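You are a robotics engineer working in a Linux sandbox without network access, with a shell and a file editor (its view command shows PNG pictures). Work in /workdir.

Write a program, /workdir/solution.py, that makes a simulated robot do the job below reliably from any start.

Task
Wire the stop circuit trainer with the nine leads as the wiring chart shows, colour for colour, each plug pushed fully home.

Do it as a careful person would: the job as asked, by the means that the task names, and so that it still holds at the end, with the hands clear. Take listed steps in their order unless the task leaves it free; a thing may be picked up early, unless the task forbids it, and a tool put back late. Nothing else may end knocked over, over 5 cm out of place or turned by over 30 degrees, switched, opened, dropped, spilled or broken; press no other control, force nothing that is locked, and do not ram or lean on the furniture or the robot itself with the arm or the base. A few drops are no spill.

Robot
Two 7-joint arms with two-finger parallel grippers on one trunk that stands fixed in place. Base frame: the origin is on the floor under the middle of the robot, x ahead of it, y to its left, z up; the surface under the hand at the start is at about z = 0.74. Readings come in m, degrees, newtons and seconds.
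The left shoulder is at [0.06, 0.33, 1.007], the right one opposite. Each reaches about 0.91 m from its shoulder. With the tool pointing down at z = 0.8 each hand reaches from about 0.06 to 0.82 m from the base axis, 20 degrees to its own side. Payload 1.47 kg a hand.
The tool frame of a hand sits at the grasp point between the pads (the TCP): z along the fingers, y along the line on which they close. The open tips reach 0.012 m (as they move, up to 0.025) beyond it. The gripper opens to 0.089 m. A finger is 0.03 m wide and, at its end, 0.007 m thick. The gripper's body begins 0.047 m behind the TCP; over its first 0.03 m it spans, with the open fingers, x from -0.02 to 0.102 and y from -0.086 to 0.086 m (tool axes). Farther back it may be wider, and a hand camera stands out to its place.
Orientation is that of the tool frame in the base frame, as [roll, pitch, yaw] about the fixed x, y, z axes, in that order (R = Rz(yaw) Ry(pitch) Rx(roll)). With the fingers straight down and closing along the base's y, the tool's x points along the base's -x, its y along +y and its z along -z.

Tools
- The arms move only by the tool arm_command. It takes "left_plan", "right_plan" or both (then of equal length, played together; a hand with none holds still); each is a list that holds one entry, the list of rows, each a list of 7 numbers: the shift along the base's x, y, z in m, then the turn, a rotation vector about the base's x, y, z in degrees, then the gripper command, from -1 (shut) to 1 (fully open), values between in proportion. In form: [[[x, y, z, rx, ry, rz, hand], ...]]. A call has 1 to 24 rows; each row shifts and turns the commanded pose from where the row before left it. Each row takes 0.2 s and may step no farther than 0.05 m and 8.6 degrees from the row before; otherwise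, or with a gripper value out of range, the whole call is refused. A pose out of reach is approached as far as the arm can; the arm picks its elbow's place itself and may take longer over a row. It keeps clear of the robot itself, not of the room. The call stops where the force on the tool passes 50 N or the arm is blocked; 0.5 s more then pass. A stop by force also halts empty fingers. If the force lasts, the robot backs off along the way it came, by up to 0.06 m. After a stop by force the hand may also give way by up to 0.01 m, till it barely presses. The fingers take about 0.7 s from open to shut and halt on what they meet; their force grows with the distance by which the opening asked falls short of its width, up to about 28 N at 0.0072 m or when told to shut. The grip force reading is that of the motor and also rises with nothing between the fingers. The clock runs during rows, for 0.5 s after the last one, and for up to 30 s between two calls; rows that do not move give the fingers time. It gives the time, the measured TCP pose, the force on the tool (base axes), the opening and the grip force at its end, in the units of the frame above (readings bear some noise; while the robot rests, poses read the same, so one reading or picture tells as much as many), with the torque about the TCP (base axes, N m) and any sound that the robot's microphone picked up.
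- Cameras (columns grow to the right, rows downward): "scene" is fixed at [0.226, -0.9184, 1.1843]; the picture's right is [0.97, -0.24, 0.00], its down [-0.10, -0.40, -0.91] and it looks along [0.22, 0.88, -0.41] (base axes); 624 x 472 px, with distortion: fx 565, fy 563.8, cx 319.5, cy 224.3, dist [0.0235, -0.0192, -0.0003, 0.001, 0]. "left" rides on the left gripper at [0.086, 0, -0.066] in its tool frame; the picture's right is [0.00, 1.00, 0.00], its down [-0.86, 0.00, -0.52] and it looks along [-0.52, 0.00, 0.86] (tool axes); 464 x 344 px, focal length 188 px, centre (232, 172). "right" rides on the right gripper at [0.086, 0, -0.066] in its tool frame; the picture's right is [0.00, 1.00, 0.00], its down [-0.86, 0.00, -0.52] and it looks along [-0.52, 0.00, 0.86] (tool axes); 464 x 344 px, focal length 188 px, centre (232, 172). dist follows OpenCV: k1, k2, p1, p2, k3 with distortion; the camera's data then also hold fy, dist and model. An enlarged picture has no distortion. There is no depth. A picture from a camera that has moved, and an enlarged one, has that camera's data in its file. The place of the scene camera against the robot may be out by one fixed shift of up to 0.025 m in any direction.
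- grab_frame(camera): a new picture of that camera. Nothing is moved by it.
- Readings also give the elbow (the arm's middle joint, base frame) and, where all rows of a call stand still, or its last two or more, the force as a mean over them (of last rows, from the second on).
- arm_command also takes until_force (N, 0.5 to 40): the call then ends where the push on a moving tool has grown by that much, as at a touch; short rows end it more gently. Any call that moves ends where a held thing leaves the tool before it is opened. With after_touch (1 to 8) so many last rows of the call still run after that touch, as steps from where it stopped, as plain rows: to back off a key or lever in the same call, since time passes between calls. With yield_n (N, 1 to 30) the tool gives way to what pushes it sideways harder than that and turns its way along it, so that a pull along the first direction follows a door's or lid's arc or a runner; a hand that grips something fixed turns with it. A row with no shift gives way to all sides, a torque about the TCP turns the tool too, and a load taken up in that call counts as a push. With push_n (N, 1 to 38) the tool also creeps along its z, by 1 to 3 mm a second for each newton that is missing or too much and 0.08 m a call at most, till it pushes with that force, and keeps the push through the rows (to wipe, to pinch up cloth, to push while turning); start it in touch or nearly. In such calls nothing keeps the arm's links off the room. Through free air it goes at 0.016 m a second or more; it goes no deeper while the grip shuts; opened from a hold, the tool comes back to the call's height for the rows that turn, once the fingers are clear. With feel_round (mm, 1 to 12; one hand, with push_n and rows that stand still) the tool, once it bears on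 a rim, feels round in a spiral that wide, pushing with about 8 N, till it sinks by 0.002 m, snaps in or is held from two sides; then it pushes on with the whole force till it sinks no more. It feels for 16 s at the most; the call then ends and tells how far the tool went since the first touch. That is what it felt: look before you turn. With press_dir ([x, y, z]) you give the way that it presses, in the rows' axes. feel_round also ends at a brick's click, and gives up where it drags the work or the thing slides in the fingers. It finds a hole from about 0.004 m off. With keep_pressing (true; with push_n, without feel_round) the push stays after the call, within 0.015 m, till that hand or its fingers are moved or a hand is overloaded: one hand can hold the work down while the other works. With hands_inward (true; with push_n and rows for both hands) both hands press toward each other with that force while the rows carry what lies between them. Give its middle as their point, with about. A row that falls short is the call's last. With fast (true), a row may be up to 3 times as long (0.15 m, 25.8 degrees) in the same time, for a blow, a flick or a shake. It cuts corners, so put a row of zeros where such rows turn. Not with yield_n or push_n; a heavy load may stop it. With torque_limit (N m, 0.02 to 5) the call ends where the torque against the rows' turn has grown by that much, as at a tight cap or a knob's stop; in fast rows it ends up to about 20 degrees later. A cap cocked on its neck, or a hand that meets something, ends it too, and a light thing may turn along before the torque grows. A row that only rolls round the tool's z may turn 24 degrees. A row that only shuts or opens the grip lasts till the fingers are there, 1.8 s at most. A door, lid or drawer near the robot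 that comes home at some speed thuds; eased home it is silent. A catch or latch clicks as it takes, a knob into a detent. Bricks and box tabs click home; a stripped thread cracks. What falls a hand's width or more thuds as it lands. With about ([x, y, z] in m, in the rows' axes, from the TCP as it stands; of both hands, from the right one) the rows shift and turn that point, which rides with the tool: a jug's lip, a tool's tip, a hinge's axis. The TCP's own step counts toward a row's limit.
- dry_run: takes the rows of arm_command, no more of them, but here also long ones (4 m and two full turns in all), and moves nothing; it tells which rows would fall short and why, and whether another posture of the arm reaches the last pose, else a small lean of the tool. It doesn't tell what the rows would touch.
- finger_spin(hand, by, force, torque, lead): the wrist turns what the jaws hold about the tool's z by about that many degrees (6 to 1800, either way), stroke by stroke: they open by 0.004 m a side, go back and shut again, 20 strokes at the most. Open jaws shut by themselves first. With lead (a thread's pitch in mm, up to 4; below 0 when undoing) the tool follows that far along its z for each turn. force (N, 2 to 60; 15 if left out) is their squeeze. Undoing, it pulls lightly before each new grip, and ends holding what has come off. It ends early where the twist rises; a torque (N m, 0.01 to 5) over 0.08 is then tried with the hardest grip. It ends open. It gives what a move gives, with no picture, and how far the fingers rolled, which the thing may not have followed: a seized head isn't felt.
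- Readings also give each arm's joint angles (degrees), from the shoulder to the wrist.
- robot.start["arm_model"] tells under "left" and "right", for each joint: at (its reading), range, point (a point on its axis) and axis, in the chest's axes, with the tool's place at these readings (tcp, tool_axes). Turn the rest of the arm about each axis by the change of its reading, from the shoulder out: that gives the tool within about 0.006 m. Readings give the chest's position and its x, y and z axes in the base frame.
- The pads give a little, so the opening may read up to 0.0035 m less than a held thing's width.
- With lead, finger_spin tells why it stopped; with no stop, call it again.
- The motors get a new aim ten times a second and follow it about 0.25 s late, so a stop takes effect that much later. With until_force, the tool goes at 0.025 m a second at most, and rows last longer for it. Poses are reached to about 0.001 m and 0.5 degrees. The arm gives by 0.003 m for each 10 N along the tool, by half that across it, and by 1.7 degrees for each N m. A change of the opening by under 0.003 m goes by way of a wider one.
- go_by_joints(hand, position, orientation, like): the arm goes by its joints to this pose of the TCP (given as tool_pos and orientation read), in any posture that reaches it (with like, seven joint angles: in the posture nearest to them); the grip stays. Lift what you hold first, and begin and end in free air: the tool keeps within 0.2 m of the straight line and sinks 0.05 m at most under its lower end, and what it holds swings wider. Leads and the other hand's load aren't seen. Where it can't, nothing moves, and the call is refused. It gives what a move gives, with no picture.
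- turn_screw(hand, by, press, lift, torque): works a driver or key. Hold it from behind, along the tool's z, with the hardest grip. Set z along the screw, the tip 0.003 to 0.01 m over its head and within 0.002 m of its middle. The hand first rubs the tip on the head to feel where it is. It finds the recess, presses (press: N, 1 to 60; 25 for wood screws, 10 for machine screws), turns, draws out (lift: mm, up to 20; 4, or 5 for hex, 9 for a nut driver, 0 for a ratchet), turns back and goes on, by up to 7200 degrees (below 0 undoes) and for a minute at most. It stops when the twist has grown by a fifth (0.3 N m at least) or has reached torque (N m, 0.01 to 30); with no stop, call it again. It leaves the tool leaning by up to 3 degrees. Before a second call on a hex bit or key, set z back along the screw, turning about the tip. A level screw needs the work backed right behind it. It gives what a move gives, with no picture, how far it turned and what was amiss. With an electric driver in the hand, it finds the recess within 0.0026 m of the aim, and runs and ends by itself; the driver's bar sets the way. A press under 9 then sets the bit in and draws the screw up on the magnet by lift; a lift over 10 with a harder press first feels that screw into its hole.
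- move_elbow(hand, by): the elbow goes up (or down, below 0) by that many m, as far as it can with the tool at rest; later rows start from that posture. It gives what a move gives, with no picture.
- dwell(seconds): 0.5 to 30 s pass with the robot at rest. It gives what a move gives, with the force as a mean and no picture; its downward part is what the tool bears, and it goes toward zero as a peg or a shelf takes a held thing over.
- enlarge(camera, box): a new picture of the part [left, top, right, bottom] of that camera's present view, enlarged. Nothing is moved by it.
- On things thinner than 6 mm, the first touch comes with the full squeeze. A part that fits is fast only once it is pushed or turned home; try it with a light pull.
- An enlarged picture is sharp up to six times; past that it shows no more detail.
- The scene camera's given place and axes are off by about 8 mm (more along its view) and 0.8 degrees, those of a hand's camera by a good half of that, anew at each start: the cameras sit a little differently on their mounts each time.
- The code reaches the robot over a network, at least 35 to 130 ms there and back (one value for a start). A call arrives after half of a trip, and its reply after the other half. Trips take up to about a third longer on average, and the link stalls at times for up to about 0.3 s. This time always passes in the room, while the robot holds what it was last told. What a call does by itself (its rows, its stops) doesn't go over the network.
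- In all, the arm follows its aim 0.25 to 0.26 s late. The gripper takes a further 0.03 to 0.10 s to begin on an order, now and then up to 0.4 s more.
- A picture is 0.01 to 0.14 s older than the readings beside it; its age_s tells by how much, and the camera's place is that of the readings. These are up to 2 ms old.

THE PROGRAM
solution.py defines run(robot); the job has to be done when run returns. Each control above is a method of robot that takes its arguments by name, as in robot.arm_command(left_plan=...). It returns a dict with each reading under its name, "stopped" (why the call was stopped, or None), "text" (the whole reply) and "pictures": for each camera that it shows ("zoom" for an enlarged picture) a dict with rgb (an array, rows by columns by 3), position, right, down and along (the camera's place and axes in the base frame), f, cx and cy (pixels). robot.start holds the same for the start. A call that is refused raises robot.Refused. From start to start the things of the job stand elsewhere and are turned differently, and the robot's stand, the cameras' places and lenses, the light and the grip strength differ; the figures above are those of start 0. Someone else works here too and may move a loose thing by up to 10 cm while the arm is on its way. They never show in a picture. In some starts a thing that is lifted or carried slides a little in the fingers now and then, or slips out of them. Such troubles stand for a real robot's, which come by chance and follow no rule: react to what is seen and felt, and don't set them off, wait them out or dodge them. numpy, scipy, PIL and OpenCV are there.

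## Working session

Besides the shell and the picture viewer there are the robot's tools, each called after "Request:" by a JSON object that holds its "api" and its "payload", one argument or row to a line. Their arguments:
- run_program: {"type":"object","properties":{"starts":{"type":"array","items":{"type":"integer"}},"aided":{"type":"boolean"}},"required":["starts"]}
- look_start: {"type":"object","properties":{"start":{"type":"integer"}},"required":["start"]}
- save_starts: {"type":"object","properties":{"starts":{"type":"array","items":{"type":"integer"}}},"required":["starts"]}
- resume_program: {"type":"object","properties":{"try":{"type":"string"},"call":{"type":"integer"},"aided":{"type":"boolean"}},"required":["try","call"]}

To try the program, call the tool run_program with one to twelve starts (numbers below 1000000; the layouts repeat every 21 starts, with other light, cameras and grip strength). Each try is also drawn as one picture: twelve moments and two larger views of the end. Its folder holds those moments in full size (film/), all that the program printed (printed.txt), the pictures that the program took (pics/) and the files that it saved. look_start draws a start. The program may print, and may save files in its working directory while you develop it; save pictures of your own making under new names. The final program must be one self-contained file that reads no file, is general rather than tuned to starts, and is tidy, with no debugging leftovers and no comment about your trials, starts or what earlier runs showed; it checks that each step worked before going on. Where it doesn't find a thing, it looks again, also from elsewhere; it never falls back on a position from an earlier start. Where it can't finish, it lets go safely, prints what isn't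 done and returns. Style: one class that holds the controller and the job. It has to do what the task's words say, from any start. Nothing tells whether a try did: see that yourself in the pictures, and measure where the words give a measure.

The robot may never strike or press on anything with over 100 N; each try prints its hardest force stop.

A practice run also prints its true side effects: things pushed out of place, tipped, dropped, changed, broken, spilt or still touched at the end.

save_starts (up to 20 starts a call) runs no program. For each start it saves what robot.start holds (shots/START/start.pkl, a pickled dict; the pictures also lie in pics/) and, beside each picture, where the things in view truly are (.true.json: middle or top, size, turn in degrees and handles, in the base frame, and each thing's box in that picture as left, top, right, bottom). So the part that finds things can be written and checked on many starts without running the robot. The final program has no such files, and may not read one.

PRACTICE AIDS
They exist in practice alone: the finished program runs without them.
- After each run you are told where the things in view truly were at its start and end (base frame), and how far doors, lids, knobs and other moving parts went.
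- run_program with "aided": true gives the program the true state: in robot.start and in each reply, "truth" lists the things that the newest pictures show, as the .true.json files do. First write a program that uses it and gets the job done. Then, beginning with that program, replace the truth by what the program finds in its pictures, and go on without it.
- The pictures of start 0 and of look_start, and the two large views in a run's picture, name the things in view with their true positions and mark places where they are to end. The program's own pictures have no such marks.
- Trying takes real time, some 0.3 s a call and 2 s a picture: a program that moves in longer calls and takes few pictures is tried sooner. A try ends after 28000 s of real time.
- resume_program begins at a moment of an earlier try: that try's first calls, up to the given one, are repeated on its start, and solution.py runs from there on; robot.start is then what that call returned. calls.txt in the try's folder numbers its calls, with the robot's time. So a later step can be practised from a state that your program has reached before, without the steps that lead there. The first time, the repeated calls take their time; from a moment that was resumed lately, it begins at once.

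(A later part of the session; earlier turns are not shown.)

```bash
cd /workdir; cat dev/see.py
```

```text
from core import *
import itertools
from scipy.spatial import cKDTree
from types import SimpleNamespace as Record


class See(Core):
    COLOURS = ("yellow", "green", "blue", "red", "black")
    CHROMA = ((0.17, -1.3, 0.42), (-0.75, -0.6, 0.33), (-0.35, 0.62, 0.3), (1.15, -0.12, 0.33))
    PANEL = (-0.150, 0.050, -0.255, 0.165, 0.0347)
    RAIL = (0.099, 0.121, -0.365, 0.275, 0.022)
    TABS = (-0.080, -0.020, -0.276, 0.186, 0.005)
    STOP = (-0.067, -0.033, 0.118, 0.152, 0.052)
    LAMP = (-0.099, -0.073, -0.227, -0.201, 0.042)
    TABLE = (-0.185, 0.33, -0.64, 0.55)
    PROFILE = np.array([(0, 5.3), (0.7, 6), (28, 6), (30, 4.6)]) / 1000
    BARREL, LENGTH, OUTLET, LEAD = 0.030, 0.048, 0.021, 0.395
    TIPS = 0.0255
    CELL = 0.002

    # ------------------------------------------------------------ what a picture shows

    def floor(self, points, margin=0.0):
        """Height of the fixed surface under points."""
        height = np.zeros(np.shape(points)[:-1])
        for x0, x1, y0, y1, top in (self.TABS, self.RAIL, self.PANEL, self.LAMP, self.STOP):
            x, y = points[..., 0], points[..., 1]
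            height = np.where((x > x0 - margin) & (x < x1 + margin) & (y > y0 - margin) & (y < y1 + margin), top, height)
        return height

    @staticmethod
    def corners(x, y, z):
        return np.array(np.meshgrid(x, y, z)).reshape(3, -1).T

    def outline(self, view, points, grow=0):
        """The mask of the points' convex hull in the view."""
        mask = np.zeros(view["rgb"].shape[:2], np.uint8)
        hull = cv2.convexHull((self.project(view, points).clip(-2e4, 2e4) * 16).astype(np.int32))
        cv2.fillConvexPoly(mask, hull, 1, shift=4)
        return (cv2.dilate(mask, np.ones((2 * grow + 1,) * 2, np.uint8)) if grow else mask) > 0

    def backdrop(self, view):
        """For each pixel the point of the fixed scene that it looks at, and whether that is an upright side."""
        eye, axes = self.camera(view)
        rows, columns = view["rgb"].shape[:2]
        u, v = (np.arange(columns) + 0.5 - view["cx"]) / view["f"], (np.arange(rows) + 0.5 - view["cy"]) / view["f"]
        ray = (axes[0, :, None, None] * u + axes[1, :, None, None] * v[:, None] + axes[2, :, None, None]).astype(np.float32)
        inverse = 1 / np.where(np.abs(ray) < 1e-6, 1e-6, ray)
        x, y, z = eye.tolist()
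        far, side = np.where(ray[2] < -0.05, -z * inverse[2], 9), np.zeros((rows, columns), bool)
        for x0, x1, y0, y1, top in (self.RAIL, self.PANEL):
            a, b, c, d = (x0 - x) * inverse[0], (x1 - x) * inverse[0], (y0 - y) * inverse[1], (y1 - y) * inverse[1]
            wall, lid = np.maximum(np.minimum(a, b), np.minimum(c, d)), (top - z) * inverse[2]
            enter = np.maximum(wall, lid)
            hit = (enter < np.minimum(np.maximum(a, b), np.maximum(c, d))) & (enter < far) & (lid > 0)
            far, side = np.where(hit, enter, far), np.where(hit, wall > lid, side)
        return eye.astype(np.float32)[:, None, None] + far * ray, side

    def study(self, view):
        """Add to a view how like each lead colour its pixels are, and what hides them."""
        if "like" in view:
            return view
        rgb = cv2.GaussianBlur(view["rgb"] * self.balance[view["hand"]], (0, 0), 0.5) + 4
        (x, y, z), side = self.backdrop(view)
        scale = view["f"] / self.camera(view)[0][2]
        spread = lambda mask, m: cv2.dilate(mask.astype(np.uint8), np.ones((2 * int(m * scale + 1) + 1,) * 2, np.uint8)) > 0
        face, rail = ~side & (z > 0.03), ~side & (z > 0.01) & (z < 0.03)
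        hand, pose = np.zeros_like(side), self.to_pose(view["hand"], *view["tool"])
        gap, tips = view["width"] / 2 - 0.0005, self.tips(view["width"])
        for sign in (1, -1):
            for thick, low, high in ((0.008, -0.016, tips + 0.0005), (0.015, -0.03, tips - 0.009), (0.045, -0.045, tips - 0.036)):
                box = self.corners((-0.0155, 0.0155), (sign * gap, sign * (gap + thick)), (low, high))
                hand |= self.outline(view, pose[:3] + box @ self.axes(pose).T, 2)
        hand |= self.outline(view, pose[:3] + self.corners((-0.02, 0.03), (-0.05, 0.05), (-0.047,)) @ self.axes(pose).T, 2)
        a, b = (1.12 * np.log((rgb[..., k] + 13) / (rgb[..., 1] + 13)) for k in (0, 2))
        along = np.array([(a * p + b * q) / (p * p + q * q) for p, q, _ in self.CHROMA])
        nearest = np.argmax(along * np.hypot(*np.array(self.CHROMA, np.float32).T[:2])[:, None, None], 0)
        along[0] -= 0.13 * spread(face & (y > 0.052), 0.001)
        like = [np.clip(0.5 + (along[k] - least) / 0.2, 0, 1) * (nearest == k) for k, (*_, least) in enumerate(self.CHROMA)]
        grey, tinted = rgb.max(2), np.max(like, 0)
        table = (z < 0.001) & (x > self.TABLE[0]) & (x < 0.29) & (y > self.TABLE[2]) & (y < self.TABLE[3])
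        plain = ~hand & (tinted < 0.1)
        murky = spread(side | ((x > self.TABS[0]) & (x < self.TABS[1]) & (y > self.TABS[2] - 0.002) & (y < self.TABS[3] + 0.002) & table), 0.0012)
        murky |= spread(~(table | face | rail), 0.001) | spread(table, 0.0003) & spread(rail | face, 0.0003)
        murky |= rail & (np.hypot(x - 0.11, (y + 0.045) % 0.034 - 0.017) < 0.0045)
        murky |= face & (cv2.remap(self.print, (y - self.PANEL[2]) * 2000, (x - self.PANEL[0]) * 2000, cv2.INTER_NEAREST) > 0)
        floors = [m & plain & ~murky for m in (table, rail, face)]
        levels = [(m.sum() * weight, np.percentile(grey[m], 80) / k if m.any() else 150)
                  for m, k, weight in zip(floors, (1, 0.7, 1.35), (1, 0.1, 1))]
        on_table, _, on_face = (np.float32(level if count > 2000 else max(levels)[1]) for count, level in levels)
        grey = grey / np.where(face, on_face, on_table)
        warmth = cv2.GaussianBlur(a - b, (0, 0), 0.8)
        cold, warm = ((np.median(warmth[m]) - warmth) / 0.16 * k if m.any() else 0 * warmth for m, k in zip(floors, (1, -1)))
        dark = 0.5 + (0.75 - grey) * 2
        for ground, hue, level in ((floors[0], cold, 0.6), (floors[1], warm, 0.65)):
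            groove, hollow = (self.dip(grey, ground, 2 * int(m * scale + 1) + 1) for m in (0.003, 0.009))
            dark = np.where(ground, 0.3 * hue.clip(-0.5, 1) + 0.6 * (level - grey) + 0.5 * groove + 0.55 * hollow, dark)
        like.append(np.clip(3 * dark - 1, 0, 1) * (tinted < 0.1) * (1 - cv2.dilate(tinted, np.ones((3, 3), np.uint8))))
        metal = np.where(table & ~murky, cold.clip(0, 1), np.nan)
        hidden = np.where(hand | (x > 0.315) & spread(plain & (warmth < np.median(warmth[table] if table.any() else 0) - 0.08), 0.012), 9, z)
        for k, (x0, x1, y0, y1, top) in ((3, self.STOP), (1, self.LAMP)):
            rim = self.heading(np.arange(0, 360, 30)) * (x1 - x0) / 2 + [(x0 + x1) / 2, (y0 + y1) / 2, 0]
            mask = self.outline(view, np.vstack([rim + [0, 0, top], rim + [0, 0, self.FACE]]))
            hidden[spread(mask, 0.001) & spread((like[k] > 0.1) | (like[4] > 0.1), 0.0005)] = 9
        view.update(like=np.array(like, np.float32), hidden=hidden.astype(np.float32), murky=murky, face=face,
                    grey=grey, metal=metal.astype(np.float32), scale=scale, eye=self.camera(view)[0], lens=self.matrix(view))
        return view

    @staticmethod
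    def dip(grey, ground, size):
        """How much darker pixels are than the ground on both sides of them."""
        kernel = np.ones((size, size), np.uint8)
        light = cv2.erode(np.where(ground, cv2.dilate(grey * ground, kernel), np.float32(9)), kernel)
        return 1 - grey / np.maximum(light, grey)

    def learn_print(self, views):
        """Balance the cameras' colours on the panel, and map its print, which is not to be taken for the black lead."""
        self.print, self.balance, layers = np.zeros((400, 840), np.uint8), {}, []
        for hand in self.HANDS:
            flat = [self.flatten(v, v["rgb"], self.FACE, (-0.14, -0.24), (60, 90), 0.003) for v in views if v["hand"] == hand]
            pixels = np.vstack([[100, 100, 100], *(f[f[..., 1] > 60] for f in flat)])
            self.balance[hand] = (np.median(pixels[:, 1:2] / pixels.clip(1), 0) * [1.01, 1, 0.96]).astype(np.float32)
        for view in (self.study(dict(v)) for v in views):
            shown = np.where((view["hidden"] < 1) & (view["like"][1:4].max(0) < 0.3), view["grey"], np.nan)
            layer = self.flatten(view, shown.astype(np.float32), self.FACE, self.PANEL[::2], self.print.shape, 0.0005)
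            layers.append(np.where(layer > 0, layer, np.nan))
        grey = np.nanmedian(layers + [np.ones(self.print.shape)], 0)
        dark = grey < 0.8 * cv2.morphologyEx(grey, cv2.MORPH_CLOSE, np.ones((45, 45), np.uint8))
        self.print = cv2.dilate(dark.astype(np.uint8), cv2.getStructuringElement(cv2.MORPH_ELLIPSE, (5, 5)))

    def tips(self, width):
        """How far the finger tips reach beyond the TCP."""
        return float(np.interp(width, (0.025, 0.04, 0.06, 0.089), (self.TIPS, 0.0245, 0.0215, 0.0128)))

    def read(self, view, image, points, outside=0.0):
        """Values of an image of the view at points of the room."""
        p = points.reshape(-1, 3) @ view["lens"][:, :3].T + view["lens"][:, 3]
        u = np.pad((p[:, :2] / np.maximum(p[:, 2:], 1e-3)).astype(np.float32), ((0, -len(p) % 64), (0, 0)))
        values = cv2.remap(image, u.reshape(-1, 64, 2), None, cv2.INTER_LINEAR, borderValue=outside)
        return values.ravel()[:len(p)].reshape(points.shape[:-1])

    def evidence(self, view, colour, points):
        """How like the colour the view is at points, and whether it can tell."""
        key = "blind", colour
        if key not in view:
            blind = np.delete(view["like"][:4], [colour] * (colour < 4), 0).max(0)
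            view[key] = np.maximum(blind, view["murky"] if colour == 4 else view["like"][4] * ~view["murky"])
        sure = (self.read(view, view["hidden"], points, 9.0) < points[..., 2] + 0.002) & (self.read(view, view[key], points) < 0.5)
        return self.read(view, view["like"][colour], points), sure

    # ------------------------------------------------------------ the leads in space

    def carve(self, views, low, high, top=0.11):
        """Count for each cell of a box the views that show each colour there, and those that show none."""
        low = np.r_[np.maximum(low[:2], (-0.22, -0.65)), 0.0015]
        shape = (np.r_[np.minimum(high[:2], (0.37, 0.55)), top] - low) / self.CELL
        votes = np.zeros(np.ceil(shape[[2, 0, 1]]).astype(int), np.int32)
        for view in map(self.study, views):
            grow = np.ones((2 * int(0.0006 * view["scale"] + 0.6) + 1,) * 2, np.uint8)
            hits = view["like"] > 0.5
            hits[4] &= ~view["murky"]
            hits = np.array([cv2.dilate(hit.astype(np.uint8), grow) for hit in hits], np.int32)
            coloured = hits[:4].any(0)
            code = (hits << 4 * np.arange(5, dtype=np.int32)[:, None, None]).sum(0, np.int32)
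            code += (~coloured & (hits[4] == 0)) * np.int32(1 << 20)
            code += (~coloured & (hits[4] == 0) & ~view["murky"]) * np.int32(1 << 24)
            rays = np.linalg.solve(view["lens"][:, :3], self.corners((0, 464), (0, 344), (1,)).T).T
            for k, plane in enumerate(votes):
                z = low[2] + k * self.CELL
                seen = (view["eye"] + rays * ((z - view["eye"][2]) / np.minimum(rays[:, 2:], -0.1)) - low)[:, :2] / self.CELL
                (i0, j0), (i1, j1) = seen.min(0).clip(0, plane.shape).astype(int), seen.max(0).clip(0, plane.shape).astype(int)
                if i1 > i0 and j1 > j0:
                    if z < 0.06:
                        shown = code * (view["hidden"] < z + 0.0005)
                    level = [[0, self.CELL, low[0] + i0 * self.CELL], [self.CELL, 0, low[1] + j0 * self.CELL], [0, 0, z], [0, 0, 1]]
                    plane[i0:i1, j0:j1] += cv2.warpPerspective(shown, view["lens"] @ level, (j1 - j0, i1 - i0),
                                                               flags=cv2.INTER_NEAREST | cv2.WARP_INVERSE_MAP)
        scene = Record(views=views, low=low, votes=votes, points=[], plugs=[])
        cells = np.argwhere((votes & 0xEEEEE) > 0)
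        points = low + cells[:, [1, 2, 0]] * self.CELL
        for colour in range(5):
            hits, misses = self.tally(votes[tuple(cells.T)], colour)
            there = (hits >= 2 + 4 * misses) & (points[:, 2] > self.floor(points, -0.001))
            if colour == 4:
                there &= (hits >= 3) & (points[:, 2] > self.floor(points, 0.002) + 0.0012)
                there[there] = cKDTree(np.vstack(scene.points + [[9, 9, 9]])).query(points[there], distance_upper_bound=0.0035)[0] > 1
            scene.points.append(points[there])
        return scene

    @staticmethod
    def tally(votes, colour):
        return (votes >> 4 * colour) & 15, (votes >> (24 if colour == 4 else 20)) & 15

    def poll(self, scene, colour, points):
        """The views for and against the colour at points."""
        cells = np.round((points - scene.low) / self.CELL).astype(int)[..., [2, 0, 1]]
        inside = ((cells >= 0) & (cells < scene.votes.shape)).all(-1)
        votes = scene.votes[tuple(np.moveaxis(cells * inside[..., None], -1, 0))]
        return self.tally(votes * inside, colour)

    def across(self, axis):
        """Two directions square to the axis and to each other, the first one level."""
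        first = self.unit(np.cross(axis + [1e-6, 0, 0], [0, 0, 1]))
        return first, np.cross(first, axis)

    def contour(self, eye, rear, axis):
        """Points and normals of a barrel's outline as seen from eye."""
        side = self.unit(np.cross(axis, rear - eye))
        sides = np.repeat([side, -side], 8, 0)
        points = [rear + np.tile(np.linspace(0.002, 0.027, 8), 2)[:, None] * axis + 0.006 * sides]
        normals = [sides]
        for end, angles in ((0, -np.radians([25, 50, 70, 90, 110, 130, 155])), (self.BARREL, np.radians([20, 40, 60, 120, 140, 160]))):
            normal = np.outer(np.cos(angles), side) + np.outer(np.sin(angles), np.cross(self.unit(rear + end * axis - eye), side))
            radial = normal - np.outer(normal @ axis, axis)
            s, r = self.PROFILE[np.argmax(np.c_[normal @ axis, np.linalg.norm(radial, axis=1)] @ self.PROFILE.T, 1)].T
            points.append(rear + s[:, None] * axis + r[:, None] * self.unit(radial))
            normals.append(normal)
        return np.vstack(points), np.vstack(normals)

    def fit_barrel(self, views, colour, rear, axis, bands=(0.004, 0.003, 0.002, 0.002), prior=None):
        """Fit a barrel's outline to the edges in the views; gives its pose and how well it is borne out."""
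        first, prior = np.r_[rear + 0.015 * axis, axis], np.diag([0.05] * 3 + [0.001] * 3) if prior is None else prior
        for band in bands:
            rows, offsets, tested, centre = [np.zeros((0, 6))], [[]], 0, rear + 0.015 * axis
            for view in views:
                points, normals = self.contour(view["eye"], rear, axis)
                like, sure = self.evidence(view, colour, points[:, None] + normals[:, None] * np.linspace(-band, band, 13)[:, None])
< truncated lines 228-269 >
...like, sure = self.evidence(view, colour, points)
                grey = np.log(self.read(view, view["grey"], points, 1.0))
                ridge = np.abs(grey - np.linspace(grey[:, 0], grey[:, -1], 11).T)[:, 2:-2].mean(1).clip(0, 0.25)
                metal = self.read(view, view["metal"], points)
                metal = 0.25 * (metal[:, 4:7].mean(1) - metal[:, [0, -1]].min(1)).clip(0, 1)
                marks += list(np.where(np.isnan(metal), ridge, (ridge + 2 * metal) / 3)[(sure & (like < 0.5) | (colour == 4) & sure).all(1)])
            pin = (sum(marks) + 0.2) / (len(marks) + 2)
            tip = rear + self.LENGTH * axis
            score = outlet.max() + 2.5 * pin - (tip[2] < self.floor(tip, -0.002) - 0.002 and axis[2] > -0.93)
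            near = np.exp((outlet - outlet.max()) / 0.04) * (ways @ ways[outlet.argmax()] > 0.7)
            options.append(Record(colour=colour, rear=rear, axis=axis, outlet=self.unit(near @ ways), score=score, stub=outlet.max(), pin=pin))
        worse, plug = sorted(options, key=lambda p: p.score)
        plug.margin, plug.centre = plug.score - worse.score, plug.rear + 0.015 * plug.axis
        return plug

    def showing(self, views, point):
        return [v for v in views if self.read(v, v["hidden"], point[None], 9.0)[0] < point[2] + 0.008]

    def find_plugs(self, scene, colours=range(5)):
        """Find the barrels among the carved cells and fit a plug to each."""
        k = np.arange(90) + 0.5
        axes = self.heading(k * 137.508) * np.sqrt(1 - (k / 90) ** 2)[:, None] + np.outer(k / 90, [0, 0, 1])
        axes = np.vstack([self.heading(np.arange(0, 180, 12.0)), axes[10:], [0, 0, 1]])
        first, second = self.across(axes)
        s, a, b = np.array([(s, a, b) for s in (-0.012, -0.006, 0, 0.006, 0.012)
                            for a, b in ((0.004, 0), (-0.004, 0), (0, 0.004), (0, -0.004))]).T[..., None]
        body = s * axes[:, None] + a * first[:, None] + b * second[:, None]
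        for colour in colours:
            points = scene.points[colour]
            points = points[points[:, 2] > self.floor(points) + 0.003]
            points = points[np.round((points - scene.low) / self.CELL).sum(1) % 2 == 0]

            def filled(p):
                hits, misses = self.poll(scene, colour, p)
                return np.where(hits >= 1 + 4 * misses, np.minimum(0.5 + 0.25 * hits, 1), 0.4 * (misses == 0))

            points = points[filled(points[:, None] + 0.0037 * np.vstack([np.eye(3), -np.eye(3)])).mean(1) > 0.8][:3000]
            if not len(points):
                continue
            fill = np.concatenate([filled(points[i:i + 200, None, None] + body).mean(2) for i in range(0, len(points), 200)])
            score, best = fill.max(1), fill.argmax(1)
            score = score + 0.02 * (np.abs(points[:, 2] - self.floor(points) - 0.006) < 0.002) * (best < 15)
            for _ in range(30):
                k = score.argmax()
                if score[k] < 0.78:
                    break
                views, axis = self.showing(scene.views, points[k]), axes[best[k]]
                rear, axis, quality, borne = self.fit_barrel(views, colour, points[k] - 0.015 * axis, axis)
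                score[np.linalg.norm(points - points[k], axis=1) < 0.0055] = 0
                centre = rear + 0.015 * axis
                rivals = [p for p in scene.plugs if p.colour == colour and self.apart(centre, p.rear, p.axis, self.BARREL) < 0.0102]
                if quality < 0.42 or borne < 18 or centre[2] < self.floor(centre, -0.003) + 0.002 or any(p.quality > quality for p in rivals):
                    continue
                plug = self.complete_plug(views, colour, rear, axis)
                plug.quality, plug.borne = quality, borne
                scene.plugs = [p for p in scene.plugs if not any(p is r for r in rivals)] + [plug]
                if quality > 0.6:
                    score[self.apart(points, plug.rear, plug.axis, self.BARREL) < 0.009] = 0
        return scene.plugs

    @staticmethod
    def apart(points, start, axis, length):
        """Distance of points from a straight piece."""
        offset = points - start
        return np.linalg.norm(offset - np.clip(offset @ axis, 0, length)[..., None] * axis, axis=-1)

    def mouths(self, plug):
        """Where a plug's cable may begin: the points, the ways, and a cost for each that differs from what was seen."""
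        angles = np.radians(np.arange(0, 360, 30))[:, None]
        ways = np.tile(np.cos(angles) * plug.outlet + np.sin(angles) * np.cross(plug.axis, plug.outlet), (2, 1))
        along = np.repeat([self.OUTLET, self.BARREL - self.OUTLET], 12)[:, None]
        return plug.rear + along * plug.axis + 0.012 * ways, ways, 2.5 * np.linalg.norm(ways - plug.outlet, axis=1) + 3 * (np.arange(24) > 11)

    def trace(self, scene, plug, ends):
        """Follow the cable from a plug; gives the doubt and the path to each of the other plugs, and last to nowhere."""
        step, tree = 0.005, cKDTree(np.vstack([scene.points[plug.colour], [9, 9, 9]]))
        bends = np.radians([0] + [10] * 6 + [24] * 10)
        rolls = np.r_[0, np.arange(6) / 6, np.arange(10) / 10] * 2 * np.pi
        (points, ways, costs), found = self.mouths(plug), [(np.inf, None)] * (len(ends) + 1)
        paths, ends = points[:, None], [self.mouths(end) for end in ends]
        for k in range(1, 80):
            first, second = self.across(ways)
            new = (np.cos(bends)[:, None] * ways[:, None] + np.sin(bends)[:, None] * (
                np.cos(rolls)[:, None] * first[:, None] + np.sin(rolls)[:, None] * second[:, None])).reshape(-1, 3)
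            points = np.repeat(paths[:, -1], len(bends), 0) + step * new
            off = (tree.query(points, distance_upper_bound=0.005)[0].clip(0.0012, 0.005) - 0.0012) / 0.0038
            hits, misses = self.poll(scene, plug.colour, points)
            cost = off * np.where(misses > hits + 1, 2.0, 0.8)
            cost += 3 * (points[:, 2] < self.floor(points, -0.002) - 0.001) * (points[:, 0] > self.TABLE[0])
            cost += (costs[:, None] + 0.45 * (bends / bends[-1]) ** 2).ravel()
            if k > 6:
                back = np.linalg.norm(points.reshape(len(paths), 1, -1, 3)[:, :, :1] - paths[:, :-4, None], axis=3).min(1)
                cost += 0.6 * np.repeat(back[:, 0] < 0.005, len(bends))
            order = np.argsort(cost)
            cells = np.c_[np.round(points[order] / 0.005), np.round(new[order] * 1.5)] @ 1000.0 ** np.arange(-3, 3)
            keep = order[np.sort(np.unique(cells, return_index=True)[1])[:200]]
            paths, ways, costs = np.concatenate([paths[keep // len(bends)], points[keep, None]], 1), new[keep], cost[keep]
            length = k * step + 0.024
            for n, (mouths, outward, odd) in enumerate(ends if length > 0.35 else ()):
                miss = (np.linalg.norm(paths[:, -1:] - mouths, axis=2) / 0.007) ** 2 + 3 * (1 + ways @ outward.T) + odd
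                doubt = costs + miss.min(1) + ((length - self.LEAD) / 0.012) ** 2
                if doubt.min() < found[n][0]:
                    found[n] = doubt.min(), paths[doubt.argmin()]
            if k == 73:
                found[-1] = costs[0] + 18, paths[0]
        return np.array([doubt for doubt, _ in found]), [path for _, path in found]

    def settle(self, views, colour, path):
        """Fit a traced cable to the middle of what the views show of it, which tells its height well."""
        n = len(path)
        bend = np.kron(np.diff(np.eye(n), 2, 0), np.eye(3))
        for band in (0.0045, 0.004, 0.004):
            way, spread = self.unit(np.gradient(path, axis=0)), np.linspace(-band, band, 13)
            blocks, pull = 0.3 * way[:, :, None] * way[:, None] + 0.004 * np.eye(3), np.zeros((n, 3))
            for view in views:
                side = self.unit(np.cross(way, path - view["eye"]))
                like, sure = self.evidence(view, colour, path[:, None] + side[:, None] * spread[:, None])
                offset, width = like @ spread / (like.sum(1) + 1e-6), like.sum(1) * band / 6
                good = sure.all(1) & (like[:, [0, -1]].max(1) < 0.4) & (width > 0.0015) & (width < 0.0055)
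                weight = good / (1 + (offset / (0.4 * band)) ** 2)
                blocks += weight[:, None, None] * side[:, :, None] * side[:, None]
                pull += (weight * offset)[:, None] * side
            stiff = 0.25 * bend.T @ bend
            path = path + np.linalg.solve(linalg.block_diag(*blocks) + stiff, pull.ravel() - stiff @ path.ravel()).reshape(n, 3)
            path[:, 2] = np.maximum(path[:, 2], np.where(path[:, 0] > self.TABLE[0], self.floor(path, -0.002) + 0.0012, -1))
        return path

    def find_leads(self, scene, colour, count, fixed=()):
        """The likeliest leads of a colour; each has a path, and its plugs at its start and, if seen, at its end."""
        plugs, links = sorted([p for p in scene.plugs if p.colour == colour], key=lambda p: -p.quality)[:2 * count + 2], {}
        plugs = [p for k, p in enumerate(plugs) if p.quality > 0.55 or all(np.linalg.norm(p.centre - q.centre) > 0.016 for q in plugs[:k])]
        for i, plug in enumerate([*fixed, *plugs]):
            others = [(j, p) for j, p in enumerate([*fixed, *plugs]) if j != i]
            for (j, end), doubt, path in zip(others + [(i, None)], *self.trace(scene, plug, [p for _, p in others])):
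                ends, key = [plug, end] if end else [plug], frozenset((i, j))
                doubt += sum(30 * max(0, 0.7 - p.quality) for p in ends) + 12 * (not end) - 15 * (min(key) < len(fixed))
                if doubt < min(75, links[key].doubt if key in links else 75):
                    links[key] = Record(colour=colour, plugs=ends, doubt=doubt, path=path, key=key)
        options = [(75 * count, [])] + [(75 * (count - 1) + link.doubt, [link]) for link in links.values()]
        for a, b in itertools.combinations(links.values(), 2) if count > 1 else ():
            if not a.key & b.key:
                options.append((a.doubt + b.doubt + 0.9 * (cKDTree(a.path).query(b.path)[0] < 0.004).sum(), [a, b]))
        least, leads = min(options, key=lambda option: option[0])
        for lead in leads:
            lead.path = self.settle(scene.views, colour, lead.path)
            lead.margin = min(cost for cost, others in options if not any(lead is other for other in others)) - least
        return leads

    def body(self, lead):
        """Points all along a lead, with its plugs, and how thick it is at each."""
        parts = [np.linspace(lead.path[:-1], lead.path[1:], 4, endpoint=False).swapaxes(0, 1).reshape(-1, 3)]
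        for plug in lead.plugs:
            parts.append(plug.rear + self.OUTLET * plug.axis + np.outer(np.arange(0.006, 0.012, 0.00125), plug.outlet))
            parts.append(plug.rear + np.outer(np.arange(0.031, 0.046, 0.00125), plug.axis))
        barrels = [plug.rear + np.outer(np.arange(0.004, 0.027, 0.00125), plug.axis) for plug in lead.plugs]
        return np.vstack(parts + barrels), np.repeat([0.001, 0.004], [sum(map(len, parts)), sum(map(len, barrels))])

    def crossings(self, lower, upper):
        """Where two leads cross as seen from above: the place, and by how much the second is higher."""
        (a, ra), (b, rb) = self.body(lower), self.body(upper)
        gap = np.linalg.norm(a[:, None, :2] - b[:, :2], axis=2) - np.maximum(ra[:, None], rb)
        runs, n = ndimage.label(gap < 0, np.ones((3, 3)))
        found = []
        for k in range(1, n + 1):
            i, j = np.nonzero(runs == k)
            found.append((a[i].mean(0), (b[j, 2] - a[i, 2]).mean(), rb[j].mean() > 0.002))
        return found

    def edges(self, eye, rear, axis):
        """Points and normals of what shows of a held plug: barrel's ends, pin, and the hole in its rear."""
        points, normals = (a[[5, 7, 13, 15, *range(16, 29)]] for a in self.contour(eye, rear, axis))
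        side = self.unit(np.cross(axis, rear - eye))
        onward = self.unit(axis - (axis @ self.unit(rear + self.LENGTH * axis - eye)) * self.unit(rear + self.LENGTH * axis - eye))
        flanks = np.repeat([side, -side], 3, 0)
        pin = rear + np.tile([0.0405, 0.0425, 0.0445], 2)[:, None] * axis + 0.0019 * flanks
        ahead = self.unit(np.cross(np.cross(axis, onward), axis))
        tip = rear + self.LENGTH * axis + 0.001 * ahead + np.outer([-0.0003, 0.0003], side)
        spokes = self.heading(np.arange(0, 360, 45.0))[:, :2] @ [side, ahead]
        return np.vstack([points, pin, tip, rear + 0.002 * spokes]), np.vstack([normals, flanks, onward, onward, spokes])

    def gauge(self, views, rear, axis, anchor):
        """Fit a held plug to the edges in its hand's pictures, in tool axes; gives its pose and how clear that is.

        The anchor (s, normal, level) is a plane that the point s of its axis is known to lie in."""
        mount, (s, normal, level) = self.mount[views[0]["hand"]], anchor
        eye, axes = self.EYE + mount[:3] @ self.EYE_AXES, Rotation.from_rotvec(mount[3:6]).as_matrix() @ self.EYE_AXES
        images = [np.log(cv2.GaussianBlur(v["rgb"].astype(np.float32), (0, 0), 0.7) + 10) for v in views]
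        sideways, sight = np.array([0.0, 1.0, 0.0]), rear + s * axis - eye
        slide, hinge = self.unit(np.cross(normal, sideways)), eye + sight * (level - eye @ normal) / (sight @ normal)
        for reach, *ranges in ((0.0007, (0.012, 49), (25, 51), (0, 1), (0, 1)), (0.0006, (0.0012, 7), (2.4, 7), (0.002, 9), (3, 7)),
                               (0.0004, (0.0005, 7), (1, 7), (0.0005, 7), (1, 7))):
            along, pitch, aside, skew = np.array(np.meshgrid(*(np.linspace(-r, r, n) for r, n in ranges))).reshape(4, -1, 1)
            turns = Rotation.from_rotvec(pitch * sideways + skew * np.cross(sideways, axis), degrees=True)
            hinges = hinge + along * slide + aside * sideways
            points, normals = self.edges(eye, hinge - s * axis, axis)
            probes = points - hinge + np.array([-reach, reach])[:, None, None] * normals
            seen = ((turns.as_matrix() @ probes.reshape(-1, 3).T).swapaxes(1, 2) + (hinges - eye)[:, None]) @ axes.T
            score = 0
            for view, image in zip(views, images):
                pixels = (view["f"] * seen[..., :2] / seen[..., 2:] + (view["cx"] - 0.5, view["cy"] - 0.5)).astype(np.float32)
                inside, outside = np.split(cv2.remap(image, pixels, None, cv2.INTER_LINEAR, borderMode=cv2.BORDER_REPLICATE), 2, 1)
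                steps = np.abs(outside - inside).max(2)
                steps[:, -8:] = (outside - inside)[:, -8:].max(2).clip(0)
                score = score + (steps / (steps + 0.2)).mean(1) / len(views)
            weight = np.exp((score - score.max()) / 0.002)
            hinge, axis = weight @ hinges / weight.sum(), self.unit(weight @ turns.apply(axis))
        return hinge - s * axis, axis, score.max()
```

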